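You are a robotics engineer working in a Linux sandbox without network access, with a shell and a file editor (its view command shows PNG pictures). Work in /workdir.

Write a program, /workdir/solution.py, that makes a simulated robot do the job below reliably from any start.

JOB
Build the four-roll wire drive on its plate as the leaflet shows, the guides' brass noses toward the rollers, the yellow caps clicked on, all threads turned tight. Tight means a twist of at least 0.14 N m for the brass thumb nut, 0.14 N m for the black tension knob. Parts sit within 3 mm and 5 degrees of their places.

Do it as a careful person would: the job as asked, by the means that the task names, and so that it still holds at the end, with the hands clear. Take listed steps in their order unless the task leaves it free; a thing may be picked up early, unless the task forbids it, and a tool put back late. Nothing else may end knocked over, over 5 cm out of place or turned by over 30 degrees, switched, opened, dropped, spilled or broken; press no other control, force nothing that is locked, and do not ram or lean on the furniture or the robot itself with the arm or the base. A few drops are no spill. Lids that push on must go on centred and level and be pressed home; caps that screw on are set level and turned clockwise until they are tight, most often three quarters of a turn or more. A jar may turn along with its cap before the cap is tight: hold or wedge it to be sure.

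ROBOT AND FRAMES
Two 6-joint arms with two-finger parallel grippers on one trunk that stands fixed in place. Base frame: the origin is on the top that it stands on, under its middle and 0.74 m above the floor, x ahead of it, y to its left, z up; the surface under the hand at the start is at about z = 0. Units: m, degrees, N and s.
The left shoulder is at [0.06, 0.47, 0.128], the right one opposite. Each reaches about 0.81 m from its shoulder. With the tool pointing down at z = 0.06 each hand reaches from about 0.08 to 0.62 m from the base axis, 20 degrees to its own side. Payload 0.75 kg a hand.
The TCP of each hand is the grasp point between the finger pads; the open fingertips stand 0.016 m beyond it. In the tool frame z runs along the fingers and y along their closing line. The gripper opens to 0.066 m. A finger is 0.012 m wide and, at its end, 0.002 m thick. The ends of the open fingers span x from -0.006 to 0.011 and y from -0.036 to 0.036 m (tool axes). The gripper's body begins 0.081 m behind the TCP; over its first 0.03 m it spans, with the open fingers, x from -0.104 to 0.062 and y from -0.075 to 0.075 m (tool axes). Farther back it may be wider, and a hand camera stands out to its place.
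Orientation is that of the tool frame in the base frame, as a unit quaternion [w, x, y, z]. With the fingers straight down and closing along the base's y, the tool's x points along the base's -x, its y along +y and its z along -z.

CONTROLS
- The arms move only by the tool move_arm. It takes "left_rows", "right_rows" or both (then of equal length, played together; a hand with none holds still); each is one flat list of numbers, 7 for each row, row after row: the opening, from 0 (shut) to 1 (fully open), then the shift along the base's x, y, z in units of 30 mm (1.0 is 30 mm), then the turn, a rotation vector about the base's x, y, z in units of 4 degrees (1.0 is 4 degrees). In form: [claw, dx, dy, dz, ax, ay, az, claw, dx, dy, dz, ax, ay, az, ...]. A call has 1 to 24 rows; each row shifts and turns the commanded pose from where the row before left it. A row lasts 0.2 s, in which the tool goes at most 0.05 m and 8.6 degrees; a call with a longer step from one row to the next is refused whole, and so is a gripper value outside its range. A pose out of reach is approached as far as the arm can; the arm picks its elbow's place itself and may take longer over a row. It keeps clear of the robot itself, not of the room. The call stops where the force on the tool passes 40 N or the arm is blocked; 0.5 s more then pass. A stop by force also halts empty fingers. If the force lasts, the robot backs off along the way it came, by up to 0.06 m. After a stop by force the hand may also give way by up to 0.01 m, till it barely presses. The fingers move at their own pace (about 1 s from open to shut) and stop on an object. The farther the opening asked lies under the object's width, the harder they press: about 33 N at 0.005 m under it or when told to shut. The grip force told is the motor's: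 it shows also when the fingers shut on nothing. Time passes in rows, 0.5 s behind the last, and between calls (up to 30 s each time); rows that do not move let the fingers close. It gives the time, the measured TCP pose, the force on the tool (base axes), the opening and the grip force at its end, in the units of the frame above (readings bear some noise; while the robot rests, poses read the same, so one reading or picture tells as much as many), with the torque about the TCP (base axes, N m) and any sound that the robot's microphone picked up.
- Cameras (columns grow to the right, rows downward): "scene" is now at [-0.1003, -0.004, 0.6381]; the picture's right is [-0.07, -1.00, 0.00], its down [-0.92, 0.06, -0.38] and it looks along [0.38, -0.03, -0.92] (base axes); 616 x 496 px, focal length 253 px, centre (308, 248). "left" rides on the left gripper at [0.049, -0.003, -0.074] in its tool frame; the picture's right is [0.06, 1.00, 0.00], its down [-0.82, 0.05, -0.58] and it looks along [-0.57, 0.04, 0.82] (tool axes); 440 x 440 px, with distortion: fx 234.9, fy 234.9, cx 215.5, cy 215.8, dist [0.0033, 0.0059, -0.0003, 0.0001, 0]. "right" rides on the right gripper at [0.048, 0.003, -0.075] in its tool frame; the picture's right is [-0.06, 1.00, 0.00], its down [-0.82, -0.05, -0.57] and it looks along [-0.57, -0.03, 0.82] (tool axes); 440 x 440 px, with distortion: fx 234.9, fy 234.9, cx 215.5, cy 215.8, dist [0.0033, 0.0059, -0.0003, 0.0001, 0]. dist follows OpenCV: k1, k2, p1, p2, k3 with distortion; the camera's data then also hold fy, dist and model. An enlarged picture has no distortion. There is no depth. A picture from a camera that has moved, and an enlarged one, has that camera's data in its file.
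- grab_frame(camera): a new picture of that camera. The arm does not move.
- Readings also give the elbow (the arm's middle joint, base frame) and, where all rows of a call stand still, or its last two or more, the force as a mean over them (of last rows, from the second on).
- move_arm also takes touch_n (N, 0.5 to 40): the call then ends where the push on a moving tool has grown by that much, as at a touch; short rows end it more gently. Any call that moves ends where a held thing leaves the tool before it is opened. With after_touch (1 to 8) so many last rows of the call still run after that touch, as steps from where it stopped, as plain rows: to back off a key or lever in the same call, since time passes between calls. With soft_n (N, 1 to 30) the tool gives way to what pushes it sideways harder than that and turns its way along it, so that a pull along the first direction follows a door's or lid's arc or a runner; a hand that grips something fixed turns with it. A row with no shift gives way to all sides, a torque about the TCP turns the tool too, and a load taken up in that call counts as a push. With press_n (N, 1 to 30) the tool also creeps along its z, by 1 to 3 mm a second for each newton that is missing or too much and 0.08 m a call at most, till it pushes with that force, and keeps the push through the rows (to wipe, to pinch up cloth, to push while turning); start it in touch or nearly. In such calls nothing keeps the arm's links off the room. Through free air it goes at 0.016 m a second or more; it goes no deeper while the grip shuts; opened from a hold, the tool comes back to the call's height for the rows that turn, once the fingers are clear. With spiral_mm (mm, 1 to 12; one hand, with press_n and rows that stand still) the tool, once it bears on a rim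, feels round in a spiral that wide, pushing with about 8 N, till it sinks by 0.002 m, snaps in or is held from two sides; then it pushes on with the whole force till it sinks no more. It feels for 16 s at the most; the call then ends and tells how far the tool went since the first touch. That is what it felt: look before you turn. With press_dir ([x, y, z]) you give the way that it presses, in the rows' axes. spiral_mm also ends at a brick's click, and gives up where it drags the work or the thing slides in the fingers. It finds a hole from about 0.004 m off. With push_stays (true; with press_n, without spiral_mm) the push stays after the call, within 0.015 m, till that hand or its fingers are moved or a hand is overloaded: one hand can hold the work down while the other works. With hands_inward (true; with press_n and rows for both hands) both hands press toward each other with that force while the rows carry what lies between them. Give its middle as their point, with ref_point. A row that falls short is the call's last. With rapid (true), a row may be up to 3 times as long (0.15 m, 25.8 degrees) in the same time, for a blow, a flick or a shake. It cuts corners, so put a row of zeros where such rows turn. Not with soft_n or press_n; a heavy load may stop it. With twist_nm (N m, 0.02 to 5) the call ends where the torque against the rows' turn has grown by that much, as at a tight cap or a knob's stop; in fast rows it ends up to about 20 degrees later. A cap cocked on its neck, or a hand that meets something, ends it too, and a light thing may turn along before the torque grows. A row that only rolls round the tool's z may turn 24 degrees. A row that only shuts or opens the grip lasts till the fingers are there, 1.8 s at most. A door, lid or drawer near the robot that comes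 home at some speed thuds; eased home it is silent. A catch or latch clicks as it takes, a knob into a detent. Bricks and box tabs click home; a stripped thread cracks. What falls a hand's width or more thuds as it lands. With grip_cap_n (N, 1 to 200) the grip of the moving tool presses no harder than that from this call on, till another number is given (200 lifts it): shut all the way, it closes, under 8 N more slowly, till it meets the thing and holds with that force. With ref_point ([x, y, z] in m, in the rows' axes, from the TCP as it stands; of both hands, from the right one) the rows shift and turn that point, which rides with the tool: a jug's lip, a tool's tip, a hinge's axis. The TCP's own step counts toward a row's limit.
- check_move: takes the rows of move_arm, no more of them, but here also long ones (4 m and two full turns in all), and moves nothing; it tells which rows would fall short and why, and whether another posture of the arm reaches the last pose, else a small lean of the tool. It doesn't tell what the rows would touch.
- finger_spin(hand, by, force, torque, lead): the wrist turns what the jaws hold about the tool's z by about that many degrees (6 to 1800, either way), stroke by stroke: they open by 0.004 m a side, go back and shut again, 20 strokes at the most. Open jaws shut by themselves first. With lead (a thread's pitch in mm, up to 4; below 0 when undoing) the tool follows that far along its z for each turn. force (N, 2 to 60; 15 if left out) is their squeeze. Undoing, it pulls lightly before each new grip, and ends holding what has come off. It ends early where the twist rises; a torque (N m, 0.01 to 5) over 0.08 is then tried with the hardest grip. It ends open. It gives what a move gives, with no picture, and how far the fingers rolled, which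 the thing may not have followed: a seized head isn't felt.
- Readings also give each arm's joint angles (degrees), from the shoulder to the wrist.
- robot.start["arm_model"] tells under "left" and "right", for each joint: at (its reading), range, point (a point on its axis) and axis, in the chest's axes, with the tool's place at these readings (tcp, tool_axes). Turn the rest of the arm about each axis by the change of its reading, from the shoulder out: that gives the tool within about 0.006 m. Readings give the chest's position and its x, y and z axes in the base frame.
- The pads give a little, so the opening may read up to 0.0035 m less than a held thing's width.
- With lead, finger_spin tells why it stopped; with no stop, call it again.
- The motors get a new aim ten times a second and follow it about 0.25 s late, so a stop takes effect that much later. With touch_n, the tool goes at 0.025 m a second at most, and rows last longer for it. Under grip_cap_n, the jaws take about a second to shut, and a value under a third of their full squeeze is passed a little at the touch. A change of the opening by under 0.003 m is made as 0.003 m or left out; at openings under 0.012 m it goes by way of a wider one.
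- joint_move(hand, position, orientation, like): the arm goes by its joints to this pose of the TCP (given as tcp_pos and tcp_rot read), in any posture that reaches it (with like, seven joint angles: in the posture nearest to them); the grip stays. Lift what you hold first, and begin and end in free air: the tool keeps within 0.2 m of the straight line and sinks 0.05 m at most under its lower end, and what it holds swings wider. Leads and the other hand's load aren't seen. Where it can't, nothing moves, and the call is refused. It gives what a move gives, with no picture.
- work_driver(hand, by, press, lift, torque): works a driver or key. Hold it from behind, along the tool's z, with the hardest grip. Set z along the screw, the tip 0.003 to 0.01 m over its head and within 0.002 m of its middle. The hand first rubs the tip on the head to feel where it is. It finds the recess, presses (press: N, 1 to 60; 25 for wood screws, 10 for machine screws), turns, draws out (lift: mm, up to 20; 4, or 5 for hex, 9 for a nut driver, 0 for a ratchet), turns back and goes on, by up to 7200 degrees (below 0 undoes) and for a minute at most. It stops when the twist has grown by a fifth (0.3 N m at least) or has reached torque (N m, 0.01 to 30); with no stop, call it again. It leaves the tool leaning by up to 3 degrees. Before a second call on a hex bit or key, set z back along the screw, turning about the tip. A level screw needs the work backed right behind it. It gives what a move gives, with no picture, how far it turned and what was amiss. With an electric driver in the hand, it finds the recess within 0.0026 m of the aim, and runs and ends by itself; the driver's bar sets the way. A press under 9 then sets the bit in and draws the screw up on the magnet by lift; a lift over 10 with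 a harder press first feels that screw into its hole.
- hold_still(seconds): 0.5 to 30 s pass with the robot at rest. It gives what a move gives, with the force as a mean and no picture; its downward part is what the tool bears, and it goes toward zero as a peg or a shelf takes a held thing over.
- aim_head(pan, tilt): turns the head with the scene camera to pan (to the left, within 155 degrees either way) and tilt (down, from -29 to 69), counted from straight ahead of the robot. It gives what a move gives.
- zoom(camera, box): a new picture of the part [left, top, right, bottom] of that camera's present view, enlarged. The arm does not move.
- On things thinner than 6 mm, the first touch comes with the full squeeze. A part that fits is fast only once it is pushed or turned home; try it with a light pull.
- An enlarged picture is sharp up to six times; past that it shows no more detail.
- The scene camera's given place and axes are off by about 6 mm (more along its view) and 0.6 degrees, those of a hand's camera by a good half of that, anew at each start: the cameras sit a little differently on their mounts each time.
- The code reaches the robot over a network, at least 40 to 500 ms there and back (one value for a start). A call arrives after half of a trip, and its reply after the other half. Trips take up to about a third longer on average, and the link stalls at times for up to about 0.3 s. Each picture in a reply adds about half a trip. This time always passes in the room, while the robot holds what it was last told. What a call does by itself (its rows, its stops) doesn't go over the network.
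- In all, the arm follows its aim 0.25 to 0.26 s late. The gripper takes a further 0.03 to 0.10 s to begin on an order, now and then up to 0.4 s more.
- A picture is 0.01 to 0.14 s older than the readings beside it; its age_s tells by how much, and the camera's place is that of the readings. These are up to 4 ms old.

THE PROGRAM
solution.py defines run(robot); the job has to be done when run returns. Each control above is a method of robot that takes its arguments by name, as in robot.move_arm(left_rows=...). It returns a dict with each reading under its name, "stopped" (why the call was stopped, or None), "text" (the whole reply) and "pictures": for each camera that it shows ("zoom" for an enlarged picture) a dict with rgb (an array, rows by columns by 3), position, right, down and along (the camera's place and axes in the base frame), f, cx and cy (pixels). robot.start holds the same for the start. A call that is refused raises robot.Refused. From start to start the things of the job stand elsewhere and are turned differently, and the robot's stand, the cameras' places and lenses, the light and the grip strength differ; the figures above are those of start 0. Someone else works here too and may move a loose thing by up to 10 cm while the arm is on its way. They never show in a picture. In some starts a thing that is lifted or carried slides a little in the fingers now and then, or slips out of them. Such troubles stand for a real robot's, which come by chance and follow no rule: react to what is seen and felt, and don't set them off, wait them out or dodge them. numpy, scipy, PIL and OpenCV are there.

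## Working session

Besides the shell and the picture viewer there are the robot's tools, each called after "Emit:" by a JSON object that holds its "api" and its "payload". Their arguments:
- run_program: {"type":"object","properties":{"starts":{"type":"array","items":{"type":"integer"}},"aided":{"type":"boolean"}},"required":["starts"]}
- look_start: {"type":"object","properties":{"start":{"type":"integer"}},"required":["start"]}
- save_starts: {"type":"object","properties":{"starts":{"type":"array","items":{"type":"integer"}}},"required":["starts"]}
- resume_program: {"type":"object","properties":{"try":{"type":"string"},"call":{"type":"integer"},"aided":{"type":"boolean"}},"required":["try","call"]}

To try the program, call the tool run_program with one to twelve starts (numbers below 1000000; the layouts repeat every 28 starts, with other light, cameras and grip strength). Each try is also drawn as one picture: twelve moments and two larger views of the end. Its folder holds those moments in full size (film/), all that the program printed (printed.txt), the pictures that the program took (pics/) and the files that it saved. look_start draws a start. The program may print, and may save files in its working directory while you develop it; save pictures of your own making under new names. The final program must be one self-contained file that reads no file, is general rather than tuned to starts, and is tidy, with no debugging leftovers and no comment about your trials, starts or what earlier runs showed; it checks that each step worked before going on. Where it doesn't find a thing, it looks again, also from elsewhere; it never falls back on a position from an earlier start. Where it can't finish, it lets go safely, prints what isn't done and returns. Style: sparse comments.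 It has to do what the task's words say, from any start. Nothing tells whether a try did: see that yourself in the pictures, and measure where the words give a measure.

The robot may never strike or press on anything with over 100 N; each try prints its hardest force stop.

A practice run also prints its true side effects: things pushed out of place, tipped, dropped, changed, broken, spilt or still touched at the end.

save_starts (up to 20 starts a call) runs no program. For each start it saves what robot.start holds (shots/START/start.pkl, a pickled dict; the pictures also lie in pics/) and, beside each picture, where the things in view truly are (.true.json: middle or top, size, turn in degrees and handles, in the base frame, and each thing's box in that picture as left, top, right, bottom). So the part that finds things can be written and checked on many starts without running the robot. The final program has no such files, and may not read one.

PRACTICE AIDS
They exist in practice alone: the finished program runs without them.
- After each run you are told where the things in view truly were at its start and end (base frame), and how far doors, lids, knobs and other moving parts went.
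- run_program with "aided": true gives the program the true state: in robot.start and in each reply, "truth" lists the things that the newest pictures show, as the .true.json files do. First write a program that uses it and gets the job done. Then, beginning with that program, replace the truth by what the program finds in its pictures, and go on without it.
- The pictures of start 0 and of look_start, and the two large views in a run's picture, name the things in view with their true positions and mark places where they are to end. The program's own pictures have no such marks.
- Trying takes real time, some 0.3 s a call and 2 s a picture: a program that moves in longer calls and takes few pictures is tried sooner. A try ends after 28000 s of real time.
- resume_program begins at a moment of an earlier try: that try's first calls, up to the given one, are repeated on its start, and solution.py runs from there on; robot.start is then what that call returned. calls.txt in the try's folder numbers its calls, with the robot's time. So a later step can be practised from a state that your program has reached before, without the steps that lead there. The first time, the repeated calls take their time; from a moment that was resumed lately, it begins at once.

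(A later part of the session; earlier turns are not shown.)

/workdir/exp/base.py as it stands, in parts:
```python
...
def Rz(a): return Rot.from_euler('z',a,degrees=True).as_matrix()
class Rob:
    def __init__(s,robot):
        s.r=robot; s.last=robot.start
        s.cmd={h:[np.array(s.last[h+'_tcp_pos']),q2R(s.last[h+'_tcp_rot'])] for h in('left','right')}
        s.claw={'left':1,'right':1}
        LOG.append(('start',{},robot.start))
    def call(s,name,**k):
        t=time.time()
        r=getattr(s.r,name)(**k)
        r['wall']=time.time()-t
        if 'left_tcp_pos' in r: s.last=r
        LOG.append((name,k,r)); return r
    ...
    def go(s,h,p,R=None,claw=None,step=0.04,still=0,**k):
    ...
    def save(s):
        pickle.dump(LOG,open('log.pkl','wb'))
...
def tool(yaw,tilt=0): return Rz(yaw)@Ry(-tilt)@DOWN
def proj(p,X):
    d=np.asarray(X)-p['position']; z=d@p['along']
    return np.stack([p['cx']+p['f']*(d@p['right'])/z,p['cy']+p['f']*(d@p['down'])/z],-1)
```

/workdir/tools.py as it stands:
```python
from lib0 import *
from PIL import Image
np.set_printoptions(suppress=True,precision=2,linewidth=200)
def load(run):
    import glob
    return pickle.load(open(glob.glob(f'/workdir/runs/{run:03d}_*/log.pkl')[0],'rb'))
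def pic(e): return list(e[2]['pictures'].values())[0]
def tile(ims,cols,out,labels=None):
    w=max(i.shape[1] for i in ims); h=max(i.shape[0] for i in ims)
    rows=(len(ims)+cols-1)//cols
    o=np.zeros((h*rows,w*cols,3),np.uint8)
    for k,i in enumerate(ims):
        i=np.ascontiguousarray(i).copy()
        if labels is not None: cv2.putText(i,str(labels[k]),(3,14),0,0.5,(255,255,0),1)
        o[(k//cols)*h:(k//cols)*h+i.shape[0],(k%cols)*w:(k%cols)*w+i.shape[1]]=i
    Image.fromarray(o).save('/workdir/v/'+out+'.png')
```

View /workdir/v/b.png

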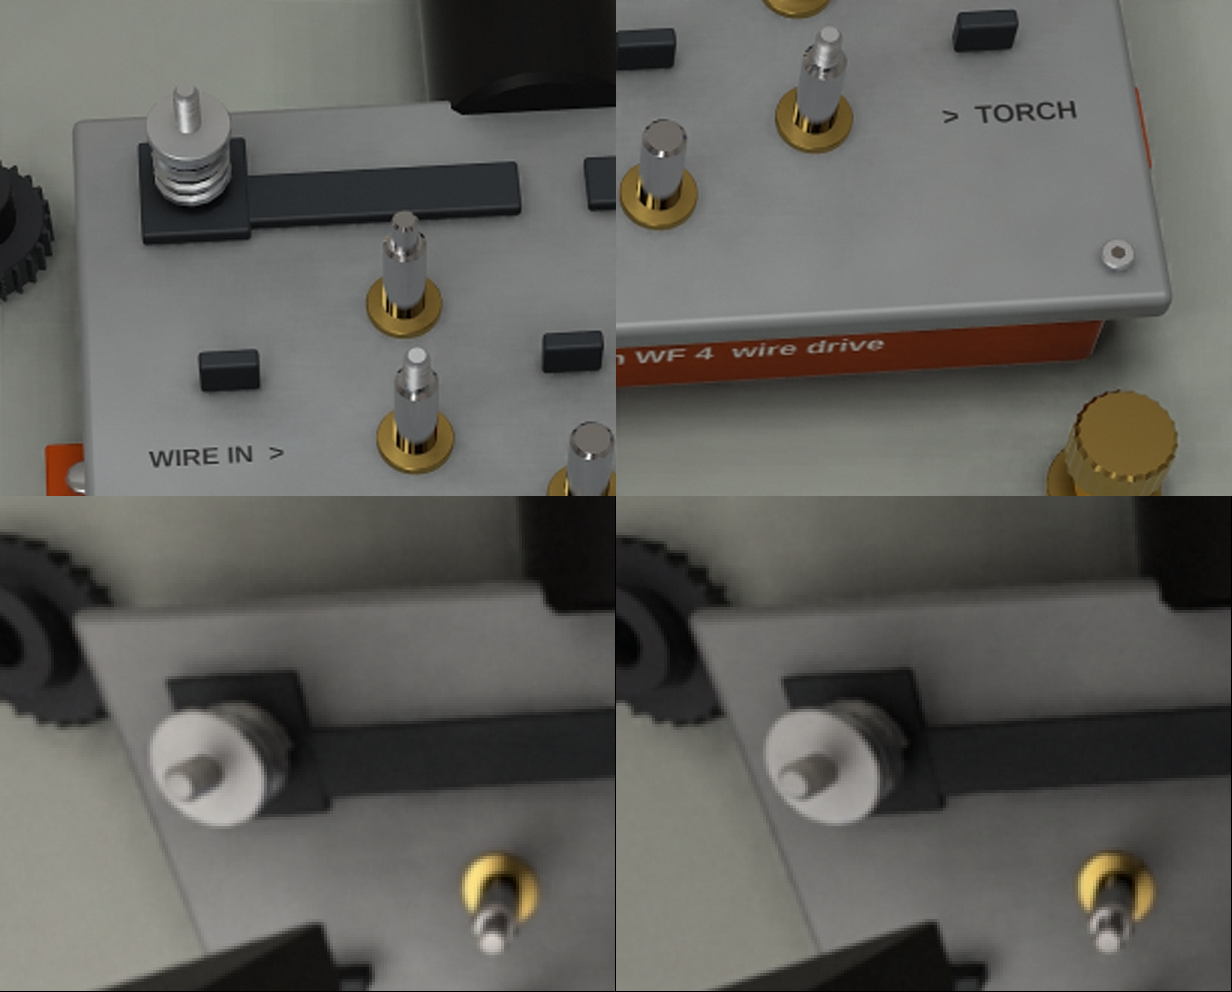

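```bash
cd /workdir && cat > exp/e3.py <<'EOF'
def run(robot):
    b=Rob(robot)
    b.show=lambda *a:0
    try:
        b.go('right',[0.25,-0.42,0.2],tool(20,-20)); b.go('left',[0.25,0.42,0.2],tool(-20,-20))
        for h in('left','right'):
            for c in (1,0.7,0.4,0.2,0):
                b.go(h,b.cmd[h][0],claw=c,still=3)
                b.call('zoom',camera=h,box=[0,0,440,440])['tag']=('finger',h,b.last[h+'_width'])
                b.call('zoom',camera=h,box=[110,90,320,300])['tag']=('finger',h,b.last[h+'_width'])
            b.go(h,b.cmd[h][0],claw=1,still=3)
        for h,n,X,yaw in [('left','cream',(0.284,0.35,0.011),-30),('left','gear',(0.349,0.236,0.011),-40),('left','white',(0.426,0.211,0.016),-140),('left','blue',(0.34,0.159,0.016),20),('left','orange',(0.225,0.078,0.016),-80),
                          ('right','green',(0.286,-0.496,0.006),0),('right','red',(0.306,-0.36,0.006),40),('right','cap',(0.372,-0.34,0.007),70),('right','nut',(0.217,-0.182,0.015),60),('right','knob',(0.457,-0.262,0.016),100)]:
            X=np.array(X); d=Rz(yaw)[:,0]
            b.go(h,[*X[:2],0.12],tool(yaw))
            for p,t in (([*X[:2],0.075],0),([*(X-0.04*d)[:2],0.065],40)):
                b.go(h,p,tool(yaw,t),still=2)
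                r=b.call('zoom',camera=h,box=[0,0,440,440]); r['tag']=(n,h,X); pic=r['pictures']['zoom']
                u,v=np.clip(proj(pic,X),70,370)
                b.call('zoom',camera=h,box=[int(u-70),int(v-70),int(u+70),int(v+70)])['tag']=(n,h,X)
            b.go(h,[*X[:2],0.12],tool(yaw))
            if n=='orange': b.go(h,[0.25,0.2,0.2],tool(-80))
        b.go('right',[0.22,-0.05,0.18],tool(0))
        b.go('left',[0.22,0.06,0.17],tool(-90,50),still=2)
        b.call('zoom',camera='left',box=[110,110,330,330])
        b.go('right',[0.22,-0.05,0.18],tool(90),claw=0.2,still=4)
        b.call('zoom',camera='left',box=[110,110,330,330])
        b.call('zoom',camera='left',box=[0,0,440,440])
        print(b.call('check_move',right_rows=[1,0,0,0,0,0,0]))
        print(b.call('check_move',right_rows=[1,10,5,0,0,0,0])['text'])
    finally: b.save()
EOF
cat exp/base.py exp/e3.py > solution.py
```

```text
(no output)
```

Emit:
{"api": "run_program", "payload": {"starts": [0]}}

```text
start 0: the program ran to its end; ended at 127 s after 123 calls; force stops 0; side effects: none; picture: runs/005_start0/film.png
truly, at the start (base frame, m): cream drive gear middle [0.284, 0.35, 0.011], turned 120.0 degrees; black hub gear middle [0.349, 0.236, 0.011], turned 141.0 degrees; red feed roller middle [0.457, -0.173, 0.006], turned 170.0 degrees; black hub gear middle [0.165, -0.004, 0.011], turned -100.0 degrees; red feed roller middle [0.306, -0.36, 0.006], turned 38.0 degrees; black hub gear middle [0.391, 0.063, 0.011], turned -35.0 degrees; green pressure roller middle [0.286, -0.496, 0.006], turned -139.0 degrees; black hub gear middle [0.112, 0.064, 0.011], turned -41.0 degrees; green pressure roller middle [0.462, -0.355, 0.006], turned -104.0 degrees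; blue inlet guide middle [0.34, 0.159, 0.016], turned 124.0 degrees; white middle guide middle [0.426, 0.211, 0.016], turned -50.0 degrees; orange outlet guide middle [0.225, 0.078, 0.016], turned -172.0 degrees; brass thumb nut middle [0.401, -0.277, 0.015], turned -102.0 degrees; brass thumb nut middle [0.217, -0.182, 0.015], turned 89.0 degrees; yellow axle cap middle [0.207, -0.37, 0.007], turned 125.0 degrees; yellow axle cap middle [0.372, -0.34, 0.007], turned 112.0 degrees
truly, at the end (base frame, m): cream drive gear middle [0.284, 0.35, 0.011], turned 120.0 degrees; black hub gear middle [0.349, 0.236, 0.011], turned 141.0 degrees; red feed roller middle [0.457, -0.173, 0.006], turned 170.0 degrees; black hub gear middle [0.165, -0.004, 0.011], turned -100.0 degrees; red feed roller middle [0.306, -0.36, 0.006], turned 38.0 degrees; black hub gear middle [0.391, 0.063, 0.011], turned -35.0 degrees; green pressure roller middle [0.286, -0.496, 0.006], turned -139.0 degrees; black hub gear middle [0.112, 0.064, 0.011], turned -41.0 degrees; green pressure roller middle [0.462, -0.355, 0.006], turned -104.0 degrees; blue inlet guide middle [0.34, 0.159, 0.016], turned 124.0 degrees; orange outlet guide middle [0.225, 0.078, 0.016], turned -172.0 degrees; brass thumb nut middle [0.401, -0.277, 0.015], turned -102.0 degrees; brass thumb nut middle [0.217, -0.182, 0.015], turned 89.0 degrees; yellow axle cap middle [0.207, -0.37, 0.007], turned 125.0 degrees; yellow axle cap middle [0.372, -0.34, 0.007], turned 112.0 degrees; black tension knob middle [0.068, 0.129, 0.016], turned 11.0 degrees
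{'stopped': None, 'text': 'every row is in reach', 'every row is in reach': '', 'pictures': {}, 'wall': 0.27648353576660156}
right hand would fall short: row 1 (row 1: the arm is stretched; short by 0.209 m and 0.0 degrees; no clear posture reaches the last pose from here)
```

```bash
cd /workdir && python3 - <<'EOF'
from tools import *
L=load(5)
ii=[i for i,e in enumerate(L) if e[0]=='zoom']
print([(i,L[i][2].get('tag',[0])[0]) for i in ii])
print([L[i][2]['tag'][2] for i in ii[:20:2]])
f=lambda i:pic(L[i])['rgb'][::-1,::-1]
s=[ii[k] for k in (0,4,8,5,9,-3,-2,-1)]
tile([(255*(f(i)/255.)**0.6).astype('u1') for i in s],4,'a',s)
s=ii[21:60:2]
tile([f(i)[40:400,40:400] for i in s],5,'b',s)
EOF
```

```text
[(4, 'finger'), (5, 'finger'), (7, 'finger'), (8, 'finger'), (10, 'finger'), (11, 'finger'), (13, 'finger'), (14, 'finger'), (16, 'finger'), (17, 'finger'), (20, 'finger'), (21, 'finger'), (23, 'finger'), (24, 'finger'), (26, 'finger'), (27, 'finger'), (29, 'finger'), (30, 'finger'), (32, 'finger'), (33, 'finger'), (37, 'cream'), (38, 'cream'), (40, 'cream'), (41, 'cream'), (45, 'gear'), (46, 'gear'), (48, 'gear'), (49, 'gear'), (53, 'white'), (54, 'white'), (56, 'white'), (57, 'white'), (61, 'blue'), (62, 'blue'), (64, 'blue'), (65, 'blue'), (69, 'orange'), (70, 'orange'), (72, 'orange'), (73, 'orange'), (78, 'green'), (79, 'green'), (81, 'green'), (82, 'green'), (86, 'red'), (87, 'red'), (89, 'red'), (90, 'red'), (94, 'cap'), (95, 'cap'), (97, 'cap'), (98, 'cap'), (102, 'nut'), (103, 'nut'), (105, 'nut'), (106, 'nut'), (110, 'knob'), (111, 'knob'), (113, 'knob'), (114, 'knob'), (118, 0), (120, 0), (121, 0)]
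[0.066, 0.046, 0.026, 0.013, 0.0, 0.066, 0.046, 0.026, 0.013, 0.0]
```

View /workdir/v/a.png

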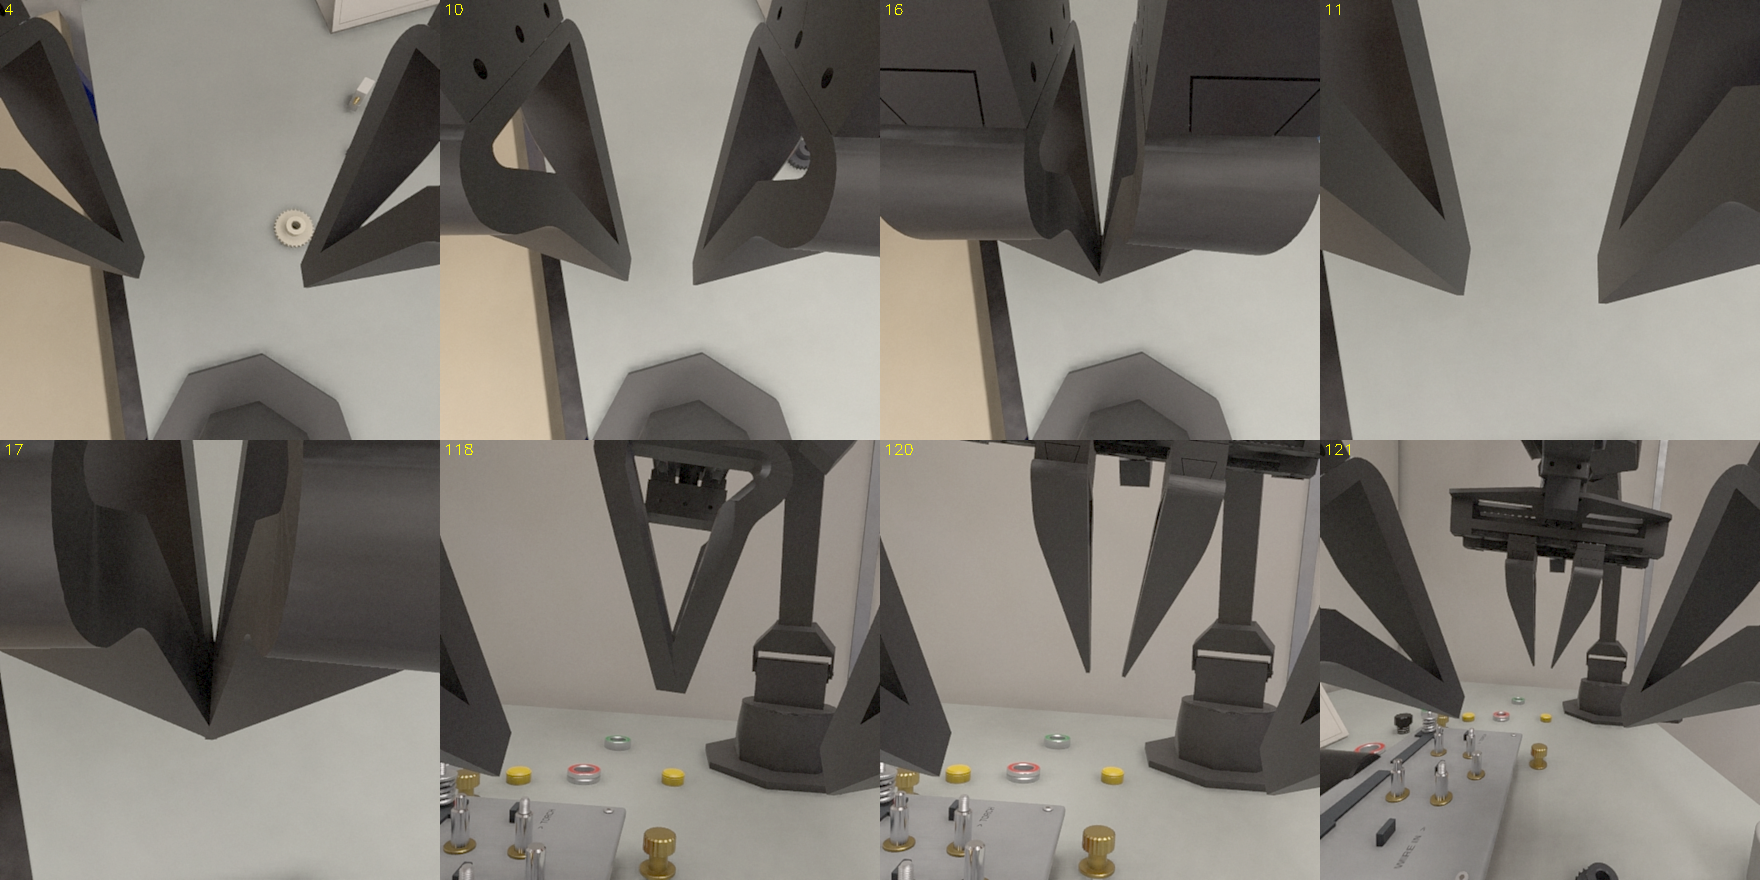

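View /workdir/v/b.png

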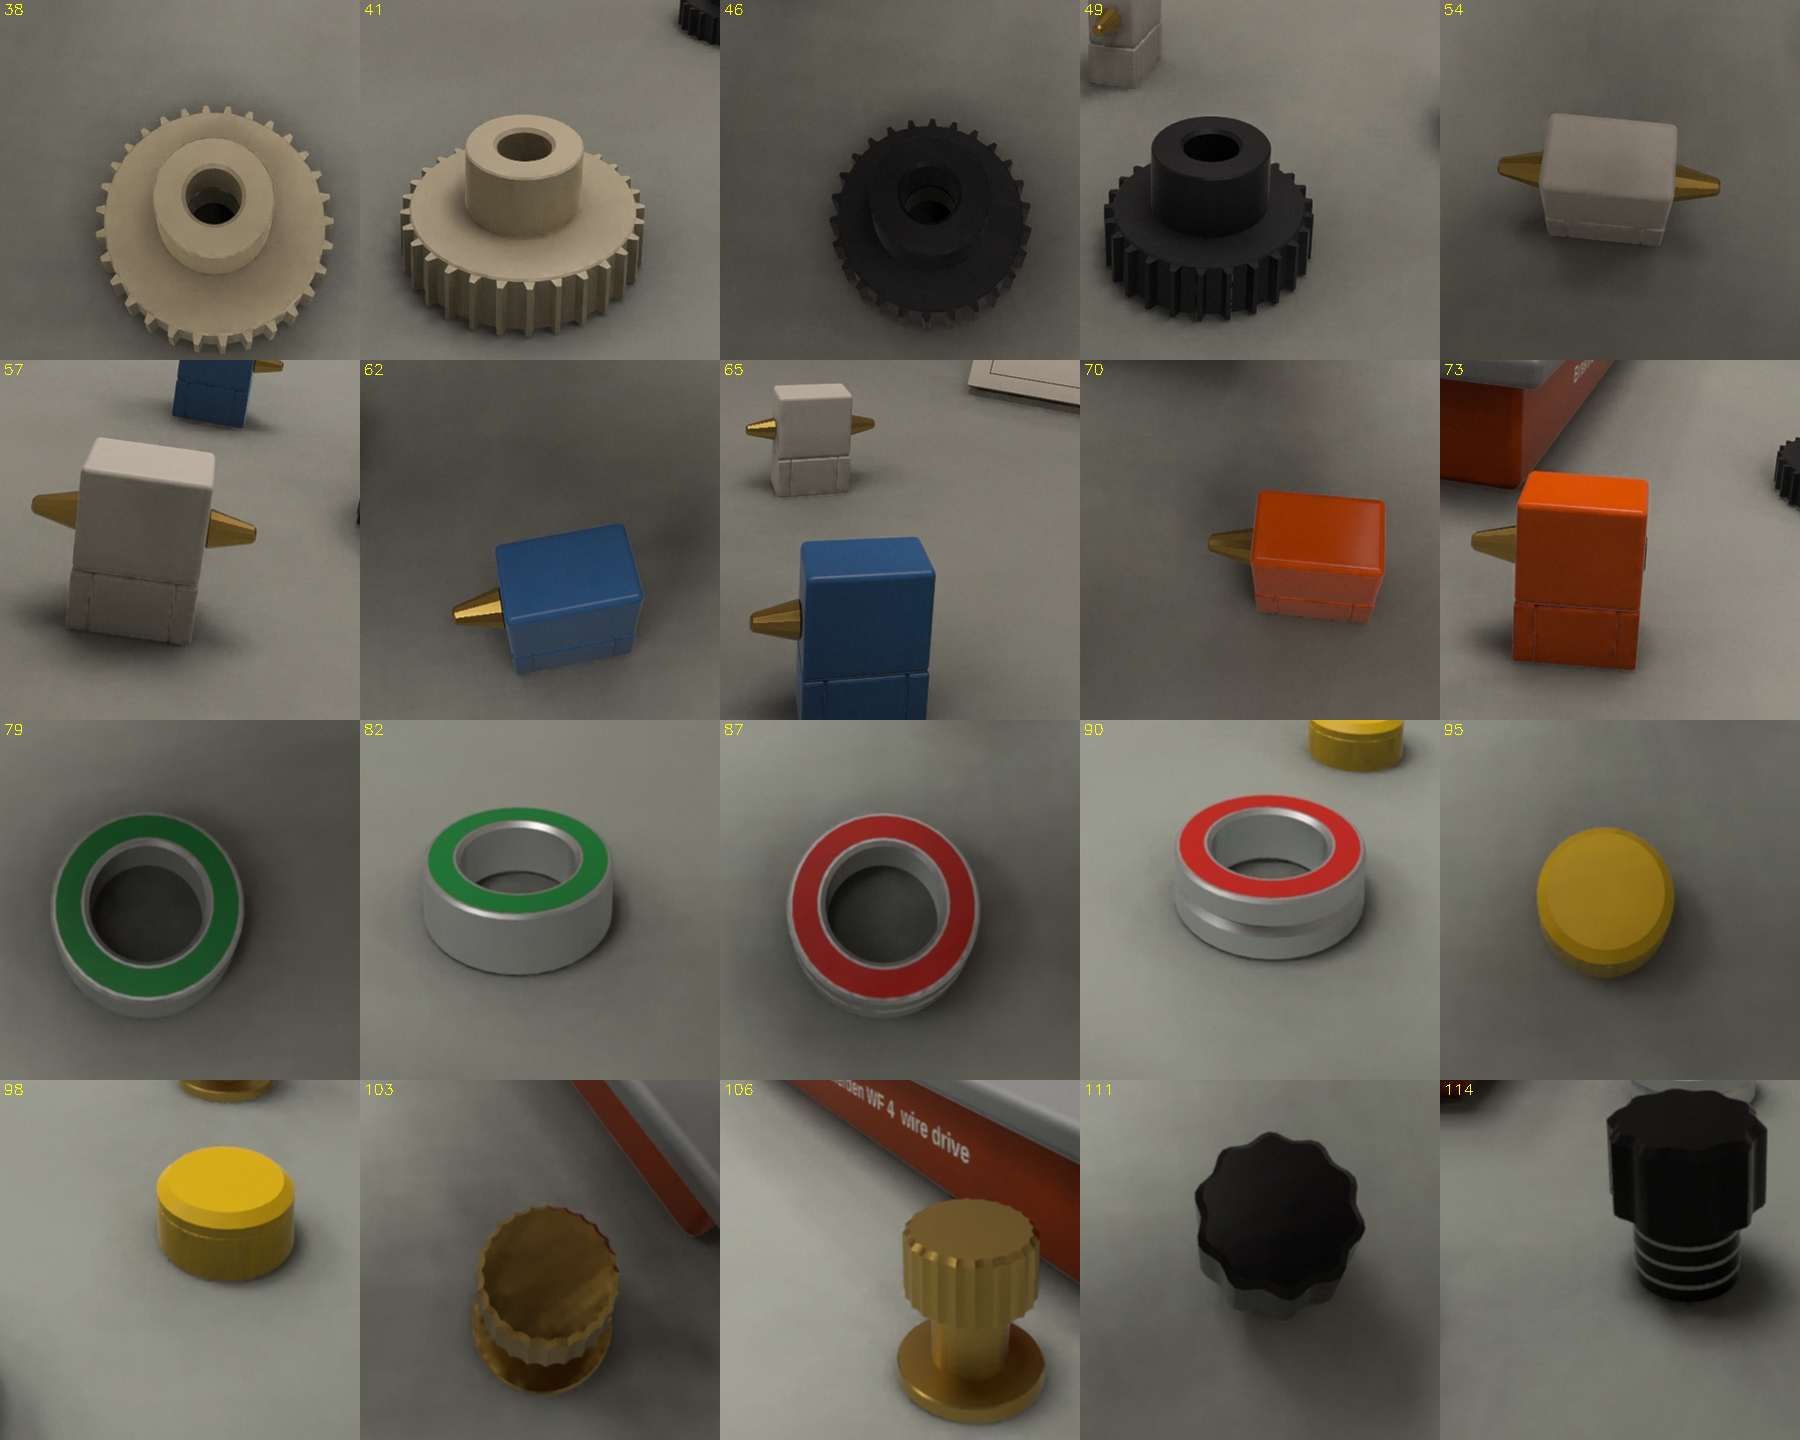

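```bash
cd /workdir && mkdir -p src && cat > src/a_geo.py <<'EOF'
"""Builds the four-roll wire drive. Lengths are in mm; poses are 4x4 matrices."""
import cv2
import numpy as np
from scipy.optimize import least_squares
from scipy.spatial.transform import Rotation

# ---------------------------------------------------------------- geometry

DEG = np.pi / 180
UP = np.array([0.0, 0.0, 1.0])


def rot(vector):
    return cv2.Rodrigues(np.array(vector, float))[0]


def rotvec(matrix):
    return Rotation.from_matrix(matrix).as_rotvec()


def pose(place=(0, 0, 0), turn=np.eye(3)):
    T = np.eye(4)
    T[:3, :3], T[:3, 3] = turn, place
    return T


def upright(place, yaw=0.0):
    return pose(place, rot(UP * yaw * DEG))


def inv(T):
    return pose(-T[:3, :3].T @ T[:3, 3], T[:3, :3].T)


def apply(T, points):
    return np.asarray(points, float) @ T[:3, :3].T + T[:3, 3]


def nudge(step):
    return pose(step[:3], rot(step[3:]))


def step_of(T):
    return np.r_[T[:3, 3], rotvec(T[:3, :3])]


def raised(T, height):
    return pose(UP * height) @ T


def yaw_of(T):
    return np.arctan2(T[1, 0], T[0, 0]) / DEG


def tilt_of(T):
    return np.arccos(min(1.0, abs(T[2, 2]))) / DEG


def wrap(angle, period=360.0):
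    return (angle + period / 2) % period - period / 2


def tool_at(place, heading, lean=0.0):
    """Tool pose with the fingers down and the hand camera looking toward the heading."""
    return pose(place, rot(UP * heading * DEG) @ rot([0, (180 - lean) * DEG, 0]))


EOF
cat > src/c_fit.py <<'EOF'
# ---------------------------------------------------------------- fitting shapes to pictures

class View:
    """An undistorted picture with its lens and the camera pose that the robot reports."""

    def __init__(self, picture):
        self.rgb = np.asarray(picture["rgb"])
        self.smooth = cv2.GaussianBlur(self.rgb.astype(np.float32), (0, 0), 0.7)
        self.size = np.array(self.rgb.shape[1::-1])
        self.f = picture["f"]
        self.centre = np.array([picture["cx"], picture["cy"]]) - 0.5
        axes = np.array([picture[k] for k in ("right", "down", "along")], float).T
        self.reported = pose(np.array(picture["position"]) * 1000, Rotation.from_matrix(axes).as_matrix())

    def project(self, points):
        return points[..., :2] / np.maximum(points[..., 2:], 5.0) * self.f + self.centre

    def contains(self, pixels, margin=0):
        return np.all((pixels >= margin) & (pixels <= self.size - 1 - margin), axis=-1)

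    def sample(self, pixels):
        grid = pixels.reshape(len(pixels), -1, 2).astype(np.float32)
        found = cv2.remap(self.smooth, grid, None, cv2.INTER_LINEAR, borderMode=cv2.BORDER_REPLICATE)
        return found.reshape(*pixels.shape[:-1], 3)


def contrast_table():
    """For each pair of materials, the colour direction that rises from the first to the second."""
    table = np.zeros((len(MATERIALS), len(MATERIALS), 3))
    for i, (inner, inner_spread) in enumerate(MATERIALS.values()):
        for j, (outer, outer_spread) in enumerate(MATERIALS.values()):
            if inner is None or outer is None:
                continue
            change = np.subtract(outer, inner)
            spread = np.outer(inner, inner) * inner_spread ** 2 + np.outer(outer, outer) * outer_spread ** 2
            way = np.linalg.solve(spread + 150 * np.eye(3), change)
            if way @ change > 1.5:
                table[i, j] = way / np.linalg.norm(way)
    return table


CONTRAST = contrast_table()
MATERIAL_INDEX = {name: i for i, name in enumerate(MATERIALS)}


def paint(view, bodies):
    """Paints convex solids back to front; gives the picture of their numbers and their hulls."""
    numbers = np.zeros(view.rgb.shape[:2], np.int16)
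    hulls = []
    for solids, T in bodies:
        for corners, _ in solids:
            points = apply(T, corners)
            pixels = view.project(points)
            order = cv2.convexHull(pixels.astype(np.float32), returnPoints=False)[:, 0]
            hulls.append((corners[order], pixels[order], points[order, 2]))
            if points[:, 2].max() > 5:
                cv2.fillConvexPoly(numbers, np.round(pixels[order] * 8).astype(np.int32), len(hulls), shift=3)
    return numbers, hulls


class Outline:
    """Points along the visible, contrasting silhouettes of a body at pose T in the camera frame."""

    def __init__(self, view, solids, T, behind=(), before=(), ground="table", spacing=3.0, gap=2.0):
        bodies = [*behind, (solids, T), *before]
        numbers, hulls = paint(view, bodies)
        material = np.array([MATERIAL_INDEX[ground]] + [MATERIAL_INDEX[m] for body, _ in bodies for _, m in body])
        first = sum(len(body) for body, _ in behind)
        points, normals, owner = [np.zeros((0, 3))], [np.zeros((0, 2))], [np.zeros(0, int)]
        for k in range(first, first + len(solids)):
            corners, pixels, depth = hulls[k]
            sides = np.roll(pixels, -1, 0) - pixels
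            length = np.hypot(*sides.T) + 1e-9
            usable = length * (np.minimum(depth, np.roll(depth, -1)) > 5)
            ends = np.cumsum(usable)
            along = np.arange(spacing / 2, ends[-1], spacing)
            i = np.searchsorted(ends, along)
            j = (i + 1) % len(pixels)
            share = 1 - (ends[i] - along) / length[i]
            share = share * depth[i] / (share * depth[i] + (1 - share) * depth[j])
            points.append(corners[i] + (corners[j] - corners[i]) * share[:, None])
            normals.append(sides[i][:, ::-1] * [1, -1] / length[i, None])
            owner.append(np.full(len(i), k + 1))
        points, normals, owner = map(np.concatenate, (points, normals, owner))
        pixels = view.project(apply(T, points))
        seen = view.contains(pixels, 2 * gap + 1)
        points, normals, owner, pixels = points[seen], normals[seen], owner[seen], pixels[seen]
        inner, outer, beyond = (numbers[tuple(np.round(pixels + normals * d).astype(int).T[::-1])]
                                for d in (-gap, 0.6 * gap, 1.6 * gap))
        way = CONTRAST[material[owner], material[outer]]
        keep = (material[inner] == material[owner]) & (outer < owner) & (material[beyond] == material[outer])
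        keep &= way.any(1)
        self.view = view
        self.points, self.normals, self.pixels, self.way = points[keep], normals[keep], pixels[keep], way[keep]
        self.solid = owner[keep] - first - 1

    def __len__(self):
        return len(self.points)

    def scores(self, pixels, reach):
        """How well each candidate set of pixels (points by candidates by 2) lies on edges."""
        across = self.normals[:, None] * reach
        rise = np.einsum("nkc,nc->nk", self.view.sample(pixels + across) - self.view.sample(pixels - across), self.way)
        return np.tanh(rise / 40).mean(0)

    def edges(self, reach):
        """Offset along each normal to the most likely edge, and its steepness."""
        steps = np.arange(-reach - 1.5, reach + 1.6, 0.5)
        profile = np.einsum("nkc,nc->nk", self.view.sample(self.pixels[:, None] + steps[:, None] * self.normals[:, None]),
                            self.way)
        slope = (profile[:, 4:] - profile[:, :-4]) / 2
        low, mid, high = slope[:, :-2], slope[:, 1:-1], slope[:, 2:]
        steps = steps[3:-3]
        merit = mid * (mid >= low) * (mid >= high) * np.exp(-0.5 * (steps / reach) ** 2)
        best = np.arange(len(mid)), merit.argmax(1)
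        bend = np.minimum(low[best] - 2 * mid[best] + high[best], -1e-6)
        offset = steps[best[1]] + np.clip(0.25 * (low[best] - high[best]) / bend, -0.25, 0.25)
        return offset, mid[best] * (merit[best] > 0)

    def jacobian(self, T):
        """Pixels of motion along each normal for a small step of the body in its own frame."""
        p = apply(T, self.points)
        pull = np.c_[self.normals, -(self.normals * p[:, :2]).sum(1) / p[:, 2]] * self.view.f / p[:, 2:] @ T[:3, :3]
        return np.c_[pull, np.cross(self.points, pull)]


class Fit:
    """Refines a body's pose in the camera frame. Spread is the prior's in the body frame (mm, degrees)."""

    def __init__(self, view, solids, T, spread, reaches=(6, 4, 2.5, 2), prior=None, around=None, **scene):
        prior = T if prior is None else prior
        belief = np.diag(1 / (np.array(spread, float) * [1, 1, 1, DEG, DEG, DEG]) ** 2)
        self.T, self.support, self.count, self.information = T, 0.0, 0, belief
        for reach in reaches:
            line = Outline(view, solids, T, **scene, **(around(T) if around else {}))
            if len(line) < 12:
                self.support, self.count = 0.0, 0
                return
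            offset, steepness = line.edges(reach)
            found = line.pixels + line.normals * offset[:, None]
            trust = np.clip((steepness - 1.0) / 8, 0, 1)
            for scale in (reach, reach / 2, reach / 3, reach / 4):
                miss = ((found - view.project(apply(T, line.points))) * line.normals).sum(1)
                weight = trust / (1 + (miss / scale) ** 2) ** 2
                J = line.jacobian(T)
                self.information = J.T @ (J * weight[:, None]) + belief
                T = T @ nudge(np.linalg.solve(self.information, J.T @ (weight * miss) - belief @ step_of(inv(prior) @ T)))
            self.good = (np.abs(miss) < 1.0) & (steepness > 2.0)
            self.T, self.support, self.count = T, self.good.mean(), int(self.good.sum())
            self.line, self.found, self.weight = line, found, weight


def sweep(view, solids, poses, reach, stride=2.0, **scene):
    """Slides the outline of each candidate pose over the picture; gives the best pose and its score."""
    offsets = np.arange(-reach, reach + 0.1, stride)
    shifts = np.stack(np.meshgrid(offsets, offsets), -1).reshape(-1, 2)
    best, best_score = poses[0], -1.0
    for T in poses:
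        line = Outline(view, solids, T, spacing=5.0, **scene)
        if len(line) < 8:
            continue
        scores = line.scores(line.pixels[:, None] + shifts, stride)
        if scores.max() > best_score:
            middle = apply(T, line.points).mean(0)
            moved = middle + np.r_[shifts[scores.argmax()] * middle[2] / view.f, 0]
            best, best_score = pose(moved - middle) @ T, scores.max()
    return best, best_score


EOF
cat > src/b_shapes.py <<'EOF'
# ---------------------------------------------------------------- shapes

# Typical colour and how much its brightness varies; "mixed" gives no usable edges.
MATERIALS = {
    "table": ((118, 120, 112), 0.2), "plate": ((122, 122, 122), 0.15), "steel": ((135, 135, 135), 0.35),
    "black": ((30, 31, 33), 0.4), "brass": ((135, 100, 35), 0.5), "cream": ((165, 152, 122), 0.12),
    "white": ((175, 173, 168), 0.1), "red": ((170, 35, 30), 0.3), "green": ((30, 115, 50), 0.3),
    "blue": ((35, 80, 140), 0.3), "orange": ((200, 70, 10), 0.3), "yellow": ((190, 150, 20), 0.3),
    "mixed": (None, 0),
}


def lathe(material, *profile, at=(0, 0), sides=48):
    """A convex solid of revolution from (radius, height) pairs."""
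    a = np.arange(sides) * 2 * np.pi / sides
    rings = [np.c_[at[0] + r * np.cos(a), at[1] + r * np.sin(a), np.full(sides, z)] for r, z in profile]
    return np.concatenate(rings), material


def block(material, xs, ys, zs, bevel=0.0):
    low, high = np.sort([xs, ys, zs]).T
    signs = np.array([(x, y, z) for x in (-1, 1) for y in (-1, 1) for z in (-1, 1)])
    ways = np.r_[np.eye(3), (1 - np.eye(3)) / np.sqrt(2)]
    return np.concatenate([(low + high) / 2 + signs * ((high - low) / 2 - bevel + bevel * w) for w in ways]), material


EOF
cat > mk.sh <<'EOF'
#!/bin/bash
cd /workdir; cat src/[a-y]_*.py > lib.py
EOF
chmod +x mk.sh; ./mk.sh
cat > vt.py <<'EOF'
from lib import *
import pickle,glob
from PIL import Image
np.set_printoptions(suppress=True,precision=2,linewidth=220)
def load(run): return pickle.load(open(glob.glob(f'/workdir/runs/{run:03d}_*/log.pkl')[0],'rb'))
def pic(e): return list(e[2]['pictures'].values())[0]
def tile(ims,cols,out,labels=None):
    w=max(i.shape[1] for i in ims); h=max(i.shape[0] for i in ims)
    rows=(len(ims)+cols-1)//cols
    o=np.zeros((h*rows,w*cols,3),np.uint8)
    for k,i in enumerate(ims):
        i=np.ascontiguousarray(i).copy()
        if labels is not None: cv2.putText(i,str(labels[k]),(3,14),0,0.5,(255,255,0),1)
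        o[(k//cols)*h:(k//cols)*h+i.shape[0],(k%cols)*w:(k%cols)*w+i.shape[1]]=i
    Image.fromarray(o).save('/workdir/v/'+out+'.png')
def draw(view,fits,s=1,gam=0.7):
    im=cv2.resize((255*(view.rgb/255.)**gam).astype('u1'),None,fx=s,fy=s)
    for f in fits:
        if not hasattr(f,'line'): continue
        px=(view.project(apply(f.T,f.line.points))+0.5)*s-0.5
        for p,g in zip(np.round(px).astype(int),f.good):
            if 0<=p[1]<im.shape[0] and 0<=p[0]<im.shape[1]: im[p[1],p[0]]=(0,255,0) if g else (255,0,255)
    return im
def readT(r,h):
    q=r[h+'_tcp_rot']; return pose(np.array(r[h+'_tcp_pos'])*1e3,Rotation.from_quat([*q[1:],q[0]]).as_matrix())
EOF
python3 - <<'EOF'
from vt import *
L=load(5)
# fingers: triangulate tip corners by opening
for h,ii in (('left',(4,7,10,13)),('right',(20,23,26,29))):
    v=View(pic(L[ii[0]])); C=inv(readT(L[ii[0]-1][2],h))@v.reported
    print(h,C[:3,3],C[:3,:3].round(4).tolist(),v.f,v.centre)
    rows=[]
    for i in ii:
        v=View(pic(L[i+1])); w=L[i][2]['tag'][2]*1e3
        g=v.smooth.mean(2); m=(g<75).astype('u1')
        cs,_=cv2.findContours(m,cv2.RETR_EXTERNAL,cv2.CHAIN_APPROX_NONE)
        for c in cs:
            if cv2.contourArea(c)>3000:
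                a=cv2.approxPolyDP(c,1.5,True)[:,0]
                side=np.sign(a[:,0].mean()-220)
                d=np.c_[(a-v.centre)/v.f,np.ones(len(a))]@C[:3,:3].T
                P=C[:3,3]+d*((side*w/2-C[1,3])/d[:,1])[:,None]
                print(w,side,[(tuple(q.tolist()),tuple(p[[0,2]].round(1).tolist())) for q,p in zip(a,P) if 0<q[0]<439][:5])
EOF
```

```text
left [ 50.34  -2.85 -73.03] [[0.0601, -0.8162, -0.5746], [0.9982, 0.0492, 0.0345], [0.0001, -0.5757, 0.8177]] 236.6 [215.1 215.1]
66.0 -1.0 [((54, 131), (14.4, 19.7)), ((62, 179), (3.8, 20.6))]
66.0 1.0 [((408, 0), (39.6, 30.8)), ((432, 156), (20.9, 1.6)), ((428, 157), (20.2, 2.9)), ((399, 150), (16.3, 15.3)), ((386, 197), (6.4, 15.2))]
46.0 -1.0 [((107, 134), (14.0, 20.7)), ((97, 134), (17.2, 12.4)), ((26, 439), (-2.1, -37.0)), ((86, 256), (1.4, -3.3)), ((91, 246), (0.9, 0.5))]
46.0 1.0 [((407, 0), (42.6, 2.2)), ((434, 170), (28.1, -20.8)), ((427, 170), (27.3, -19.1)), ((356, 148), (18.4, 9.6)), ((347, 148), (16.2, 15.0))]
26.0 -1.0 [((160, 137), (12.6, 24.4)), ((150, 137), (18.8, 8.1)), ((97, 439), (5.1, -41.7)), ((161, 186), (1.0, 25.4))]
26.0 1.0 [((408, 0), (45.6, -27.1)), ((437, 188), (35.9, -42.2)), ((432, 189), (35.5, -41.6)), ((304, 145), (19.9, 5.8)), ((296, 145), (17.0, 13.0))]
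13.0 1.0 [((263, 143), (18.5, 9.2)), ((258, 180), (10.8, 10.4)), ((258, 196), (9.1, 7.5)), ((298, 438), (12.1, -45.7)), ((406, 374), (34.0, -57.8))]
13.0 -1.0 [((193, 138), (9.9, 32.0)), ((183, 139), (24.9, -7.5)), ((143, 439), (19.8, -51.7)), ((194, 185), (-10.9, 50.9))]
13.0 1.0 [((408, 0), (47.5, -46.0))]
right [ 47.34   2.8  -74.73] [[-0.0608, -0.8176, -0.5726], [0.9981, -0.0505, -0.034], [-0.0011, -0.5736, 0.8191]] 236.6 [215.1 215.1]
66.0 -1.0 [((36, 171), (11.6, 8.5)), ((27, 171), (13.3, 4.9)), ((50, 217), (1.9, 8.7))]
66.0 1.0 [((390, 150), (9.1, 14.6)), ((387, 153), (7.9, 16.0)), ((381, 199), (-2.0, 15.8))]
66.0 -1.0 [((76, 138), (7.7, 35.3)), ((60, 151), (9.5, 23.1)), ((60, 155), (8.9, 22.5)), ((55, 163), (8.8, 18.6)), ((55, 178), (6.5, 16.5))]
46.0 1.0 [((335, 153), (8.3, 16.5)), ((333, 154), (7.4, 18.3)), ((329, 200), (-3.2, 18.8)), ((407, 438), (-7.6, -36.7)), ((350, 155), (12.8, 4.8))]
46.0 -1.0 [((116, 137), (8.4, 32.4)), ((107, 136), (11.5, 24.7)), ((102, 132), (13.6, 21.5)), ((92, 133), (16.0, 14.4)), ((90, 131), (16.7, 13.4))]
26.0 1.0 [((280, 157), (5.1, 23.7)), ((279, 206), (-7.3, 24.9)), ((291, 255), (-5.4, 2.1)), ((280, 267), (-22.0, 21.4)), ((277, 282), (-31.9, 28.4))]
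26.0 -1.0 [((102, 139), (26.0, -16.5)), ((85, 141), (28.4, -23.4)), ((99, 141), (26.3, -18.0)), ((109, 144), (24.3, -13.6)), ((124, 158), (19.4, -6.7))]
13.0 1.0 [((245, 159), (-9.0, 56.4)), ((246, 207), (-28.3, 63.8)), ((292, 439), (12.6, -50.3)), ((252, 158), (10.8, 10.6))]
13.0 -1.0 [((174, 163), (15.7, -0.9)), ((167, 163), (19.1, -8.8)), ((137, 175), (27.4, -30.5)), ((131, 156), (29.8, -31.8)), ((117, 144), (32.8, -36.2))]
```

```bash
cd /workdir && cat > ba.py <<'EOF'
from vt import *
def resid(view,solids,T,sol,found):
    r=np.zeros(len(sol))
    for k in np.unique(sol):
        px=view.project(apply(T,solids[k][0])); h=px[cv2.convexHull(px.astype('f4'),returnPoints=False)[:,0]]
        s=np.roll(h,-1,0)-h; l=np.hypot(*s.T); ok=l>0.02; n=s[ok][:,::-1]*[1,-1]/l[ok,None]
        m=sol==k; r[m]=(found[m]@n.T-(n*h[ok]).sum(1)).max(1)
    return r
def bundle(make,P,free,views,Ts,keep=None,reaches=(5,3,2,2,2),spread=None,T0=None,scene={},sig=2.0):
    P=dict(P); P0=dict(P)
    for reach in reaches:
        solids=make(P); alt=[make({**P,k:P[k]+0.02}) for k in free]
        n=len(free); N=n+6*len(views); H=np.zeros((N,N)); g=np.zeros(N); st=[]
        for a,k in enumerate(free): H[a,a]+=1/sig**2; g[a]+=(P0[k]-P[k])/sig**2
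        for vi,(v,T) in enumerate(zip(views,Ts)):
            sc=scene[vi] if isinstance(scene,list) else scene
            l=Outline(v,solids,T,spacing=2.0,**sc); off,steep=l.edges(reach); found=l.pixels+l.normals*off[:,None]
            w=np.clip((steep-1)/8,0,1)
            if keep: w=w*keep(vi,l.pixels)
            r=resid(v,solids,T,l.solid,found)
            J=[(resid(v,s,T,l.solid,found)-r)/0.02 for s in alt]
            for a in range(6):
                e=np.zeros(6); e[a]=0.01 if a<3 else 1e-4
                J.append((resid(v,solids,T@nudge(e),l.solid,found)-r)/e[a])
            J=np.array(J).T; w=w/(1+(r/(reach/2))**2)**2
            idx=np.r_[np.arange(n),n+6*vi+np.arange(6)].astype(int)
            H[np.ix_(idx,idx)]+=J.T@(J*w[:,None]); g[idx]-=J.T@(w*r)
            b=1/(np.array(spread if spread is not None else [20]*6)*[1,1,1,DEG,DEG,DEG])**2
            H[idx[n:],idx[n:]]+=b
            if T0 is not None: g[idx[n:]]-=b*step_of(inv(T0[vi])@T)
            st.append((np.sqrt((w*r*r).sum()/w.sum()),(w*r).sum()/w.sum()))
        d=np.linalg.solve(H,g)
        for a,k in enumerate(free): P[k]+=d[a]
        Ts=[T@nudge(d[n+6*i:n+6*i+6]) for i,T in enumerate(Ts)]
    sd=np.sqrt(np.diag(np.linalg.inv(H)))*0.4
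    print(' '.join(f'{k}={P[k]:.2f}({sd[a]:.2f})' for a,k in enumerate(free))); print(np.array(st).T)
    return P,Ts
EOF
cat > plate_ba.py <<'EOF'
from ba import *
P=dict(ax=18.5,axr=18.5,ay=38,dx=-37,wr=9,wh=1.5,tx=2.5,ty=7,th=9,gy=80,s0=44,s1=57,sy=8,sh=3,b0=41,b1=63,by0=73,by1=99,bh=4,kx=52,ky=86,kr=10,kz=22,px0=-72,px1=77,py=113,bv=0.6,ar=5,ah=24,scx=-60,scy=103,t0=0)
def make(p):
    p=type('P',(),p)
    S=[block('mixed',(p.px0-1,p.px1+1),(-p.py-1,p.py+1),(-8,0)),block('plate',(p.px0+2,p.px1-2),(-p.py+2,p.py-2),(-.1,0)),block('mixed',(72,160),(-27,27),(-40,8))]
    for s in(-1,1): S.append(block('black',(p.s0,p.s1),(s*p.sy,s*80),(0,p.sh),p.bv))
    for s in(-1,1): S.append(block('black',(p.b0,p.b1),(s*p.by0,s*p.by1),(0,p.bh),p.bv))
    A=[(p.dx,0),(-p.ax,p.ay),(-p.ax,-p.ay),(p.axr,p.ay),(p.axr,-p.ay)]
    for a in A: S.append(lathe('brass',(p.wr-.3,0),(p.wr,0.3),(p.wr,p.wh-.3),(p.wr-.3,p.wh),at=a))
    for y in(-p.gy,0,p.gy): S.append(block('black',(-p.tx,p.tx),(y-p.ty,y+p.ty),(0,p.th),p.bv))
    for a in A: S.append(lathe('mixed',(5.3,1),(5.3,24),(3.3,33 if a[1] else 24),at=a,sides=16))
    for s in(-1,1):
        S.append(lathe('mixed',(9.5,4),(10.5,p.kz+1),at=(p.kx,s*p.ky),sides=16)); S.append(lathe('mixed',(3.5,4),(3.5,38),at=(p.kx,s*p.ky),sides=16))
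    return S
L=load(4)
ii=[i for i,e in enumerate(L[:60]) if e[0]=='zoom']
V=[View(pic(L[i])) for i in ii]
fm=cv2.dilate((np.max([v.smooth.mean(2) for v in V[5::2]],0)<75).astype('u1'),np.ones((13,13)))
def keep(vi,px):
    if vi<5: return 1
    q=np.clip(np.round((px-V[vi].centre)/V[vi].f*V[5].f+V[5].centre).astype(int),0,439)
    return fm[q[:,1],q[:,0]]==0
W=upright((322,-72,40),0); S=make(P); Ts=[]
for k,v in enumerate(V):
    T=inv(v.reported)@W
    if k>=5 and k%2==0: T=Ts[-1]
    elif 0<k<5: T=Ts[0]
    else:
        T,sc=sweep(v,S,[T@upright((0,0,z),a) for a in(-4,-2,0,2,4) for z in(-6,0,6)],30)
    f=Fit(v,S,T,[10,10,10,3,3,3] if k>=5 else [3,3,1,.3,.3,1]); Ts.append(f.T)
free='ax axr dx wr wh tx ty th gy s0 s1 sy sh b0 b1 by0 by1 bh bv'.split()
P,Ts=bundle(make,P,free,V,Ts,keep,reaches=(8,6,5,3,2,2,2))
pickle.dump((P,Ts),open('plate_ba.pkl','wb'))
for k in [0]+list(range(5,len(V),2)):
    Wk=V[k].reported@Ts[k]; print(ii[k],Wk[:3,3],rotvec(Wk[:3,:3])/DEG, step_of(inv(Ts[k])@Ts[k+1])*[1,1,1,57,57,57])
S=make(P)
tile([draw(V[k],[Fit(V[k],S,Ts[k],[.001]*6,(2,))],2) for k in (7,30)],2,'a')
EOF
time python3 plate_ba.py
```

```text
ax=18.81(0.01) axr=18.72(0.01) dx=-36.99(0.01) wr=9.04(0.00) wh=1.96(0.02) tx=2.43(0.01) ty=6.92(0.01) th=10.10(0.02) gy=79.99(0.01) s0=42.98(0.01) s1=56.87(0.01) sy=8.05(0.01) sh=3.47(0.02) b0=40.00(0.01) b1=65.43(0.07) by0=73.05(0.02) by1=98.97(0.02) bh=3.78(0.04) bv=0.92(0.01)
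[[ 0.14  0.31  0.31  0.28  0.27  0.24  0.22  0.3   0.31  0.25  0.26  0.2   0.19  0.2   0.17  0.25  0.23  0.22  0.23  0.27  0.23  0.28  0.18  0.24  0.21  0.26  0.24  0.27  0.28  0.22  0.28]
 [ 0.07  0.12  0.15  0.07  0.1  -0.03  0.05  0.03  0.13  0.06  0.03 -0.08 -0.09 -0.08 -0.06 -0.14 -0.1  -0.13 -0.09 -0.17 -0.16 -0.18 -0.06 -0.15 -0.08 -0.14 -0.07  0.05  0.11  0.03 -0.07]]
2 [322.55 -72.77  38.25] [ 0.31 -0.36  0.16] [-0.58 -0.    0.61 -0.13  0.01 -0.06]
9 [307.83 -84.3   47.8 ] [ 1.36  3.25 -0.71] [-0.07 -0.27  0.51 -0.36  0.04 -0.07]
13 [309.14 -86.2   47.45] [ 0.8   3.65 -0.78] [ 0.05  0.09 -0.13 -0.37 -0.34 -0.12]
17 [313.45 -87.18  47.12] [ 0.81  3.34 -1.34] [ 0.06  0.13 -0.01 -0.1  -0.02 -0.07]
21 [309.98 -88.95  45.23] [ 0.29  3.23 -1.26] [ 0.01 -0.09 -0.04  0.09  0.01  0.01]
25 [307.   -86.02  47.27] [ 0.49  3.52 -0.26] [-0.11 -0.03  0.07  0.07 -0.2   0.04]
29 [309.03 -89.09  44.45] [ 0.06  3.33 -1.41] [ 0.02 -0.02 -0.01  0.04 -0.02  0.11]
33 [308.56 -87.85  45.74] [ 0.25  3.38 -1.22] [-0.   -0.02  0.3   0.11 -0.11  0.08]
37 [308.1  -88.72  43.21] [-0.15  3.32 -1.12] [-0.13 -0.07  0.12  0.02  0.14 -0.06]
41 [312.26 -99.63  36.93] [-0.9   2.57 -3.  ] [-0.41 -0.01  0.18 -0.05  0.    0.02]
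45 [319.27 -94.53  38.76] [ 0.15  2.71 -2.49] [ 0.05  0.17 -0.08  0.11 -0.    0.05]
49 [321.79 -83.49  51.79] [ 2.34  2.39 -1.61] [-0.07 -0.15 -0.02  0.07  0.04  0.  ]
53 [312.62 -83.56  49.54] [ 0.91  3.14 -1.04] [-0.   -0.08  0.33  0.09  0.45  0.03]
57 [311.99 -82.41  49.05] [ 1.04  3.54 -0.83] [-0.11 -0.03 -0.11 -0.11  0.21  0.03]
real	0m9.582s
user	0m8.625s
sys	0m0.539s
```

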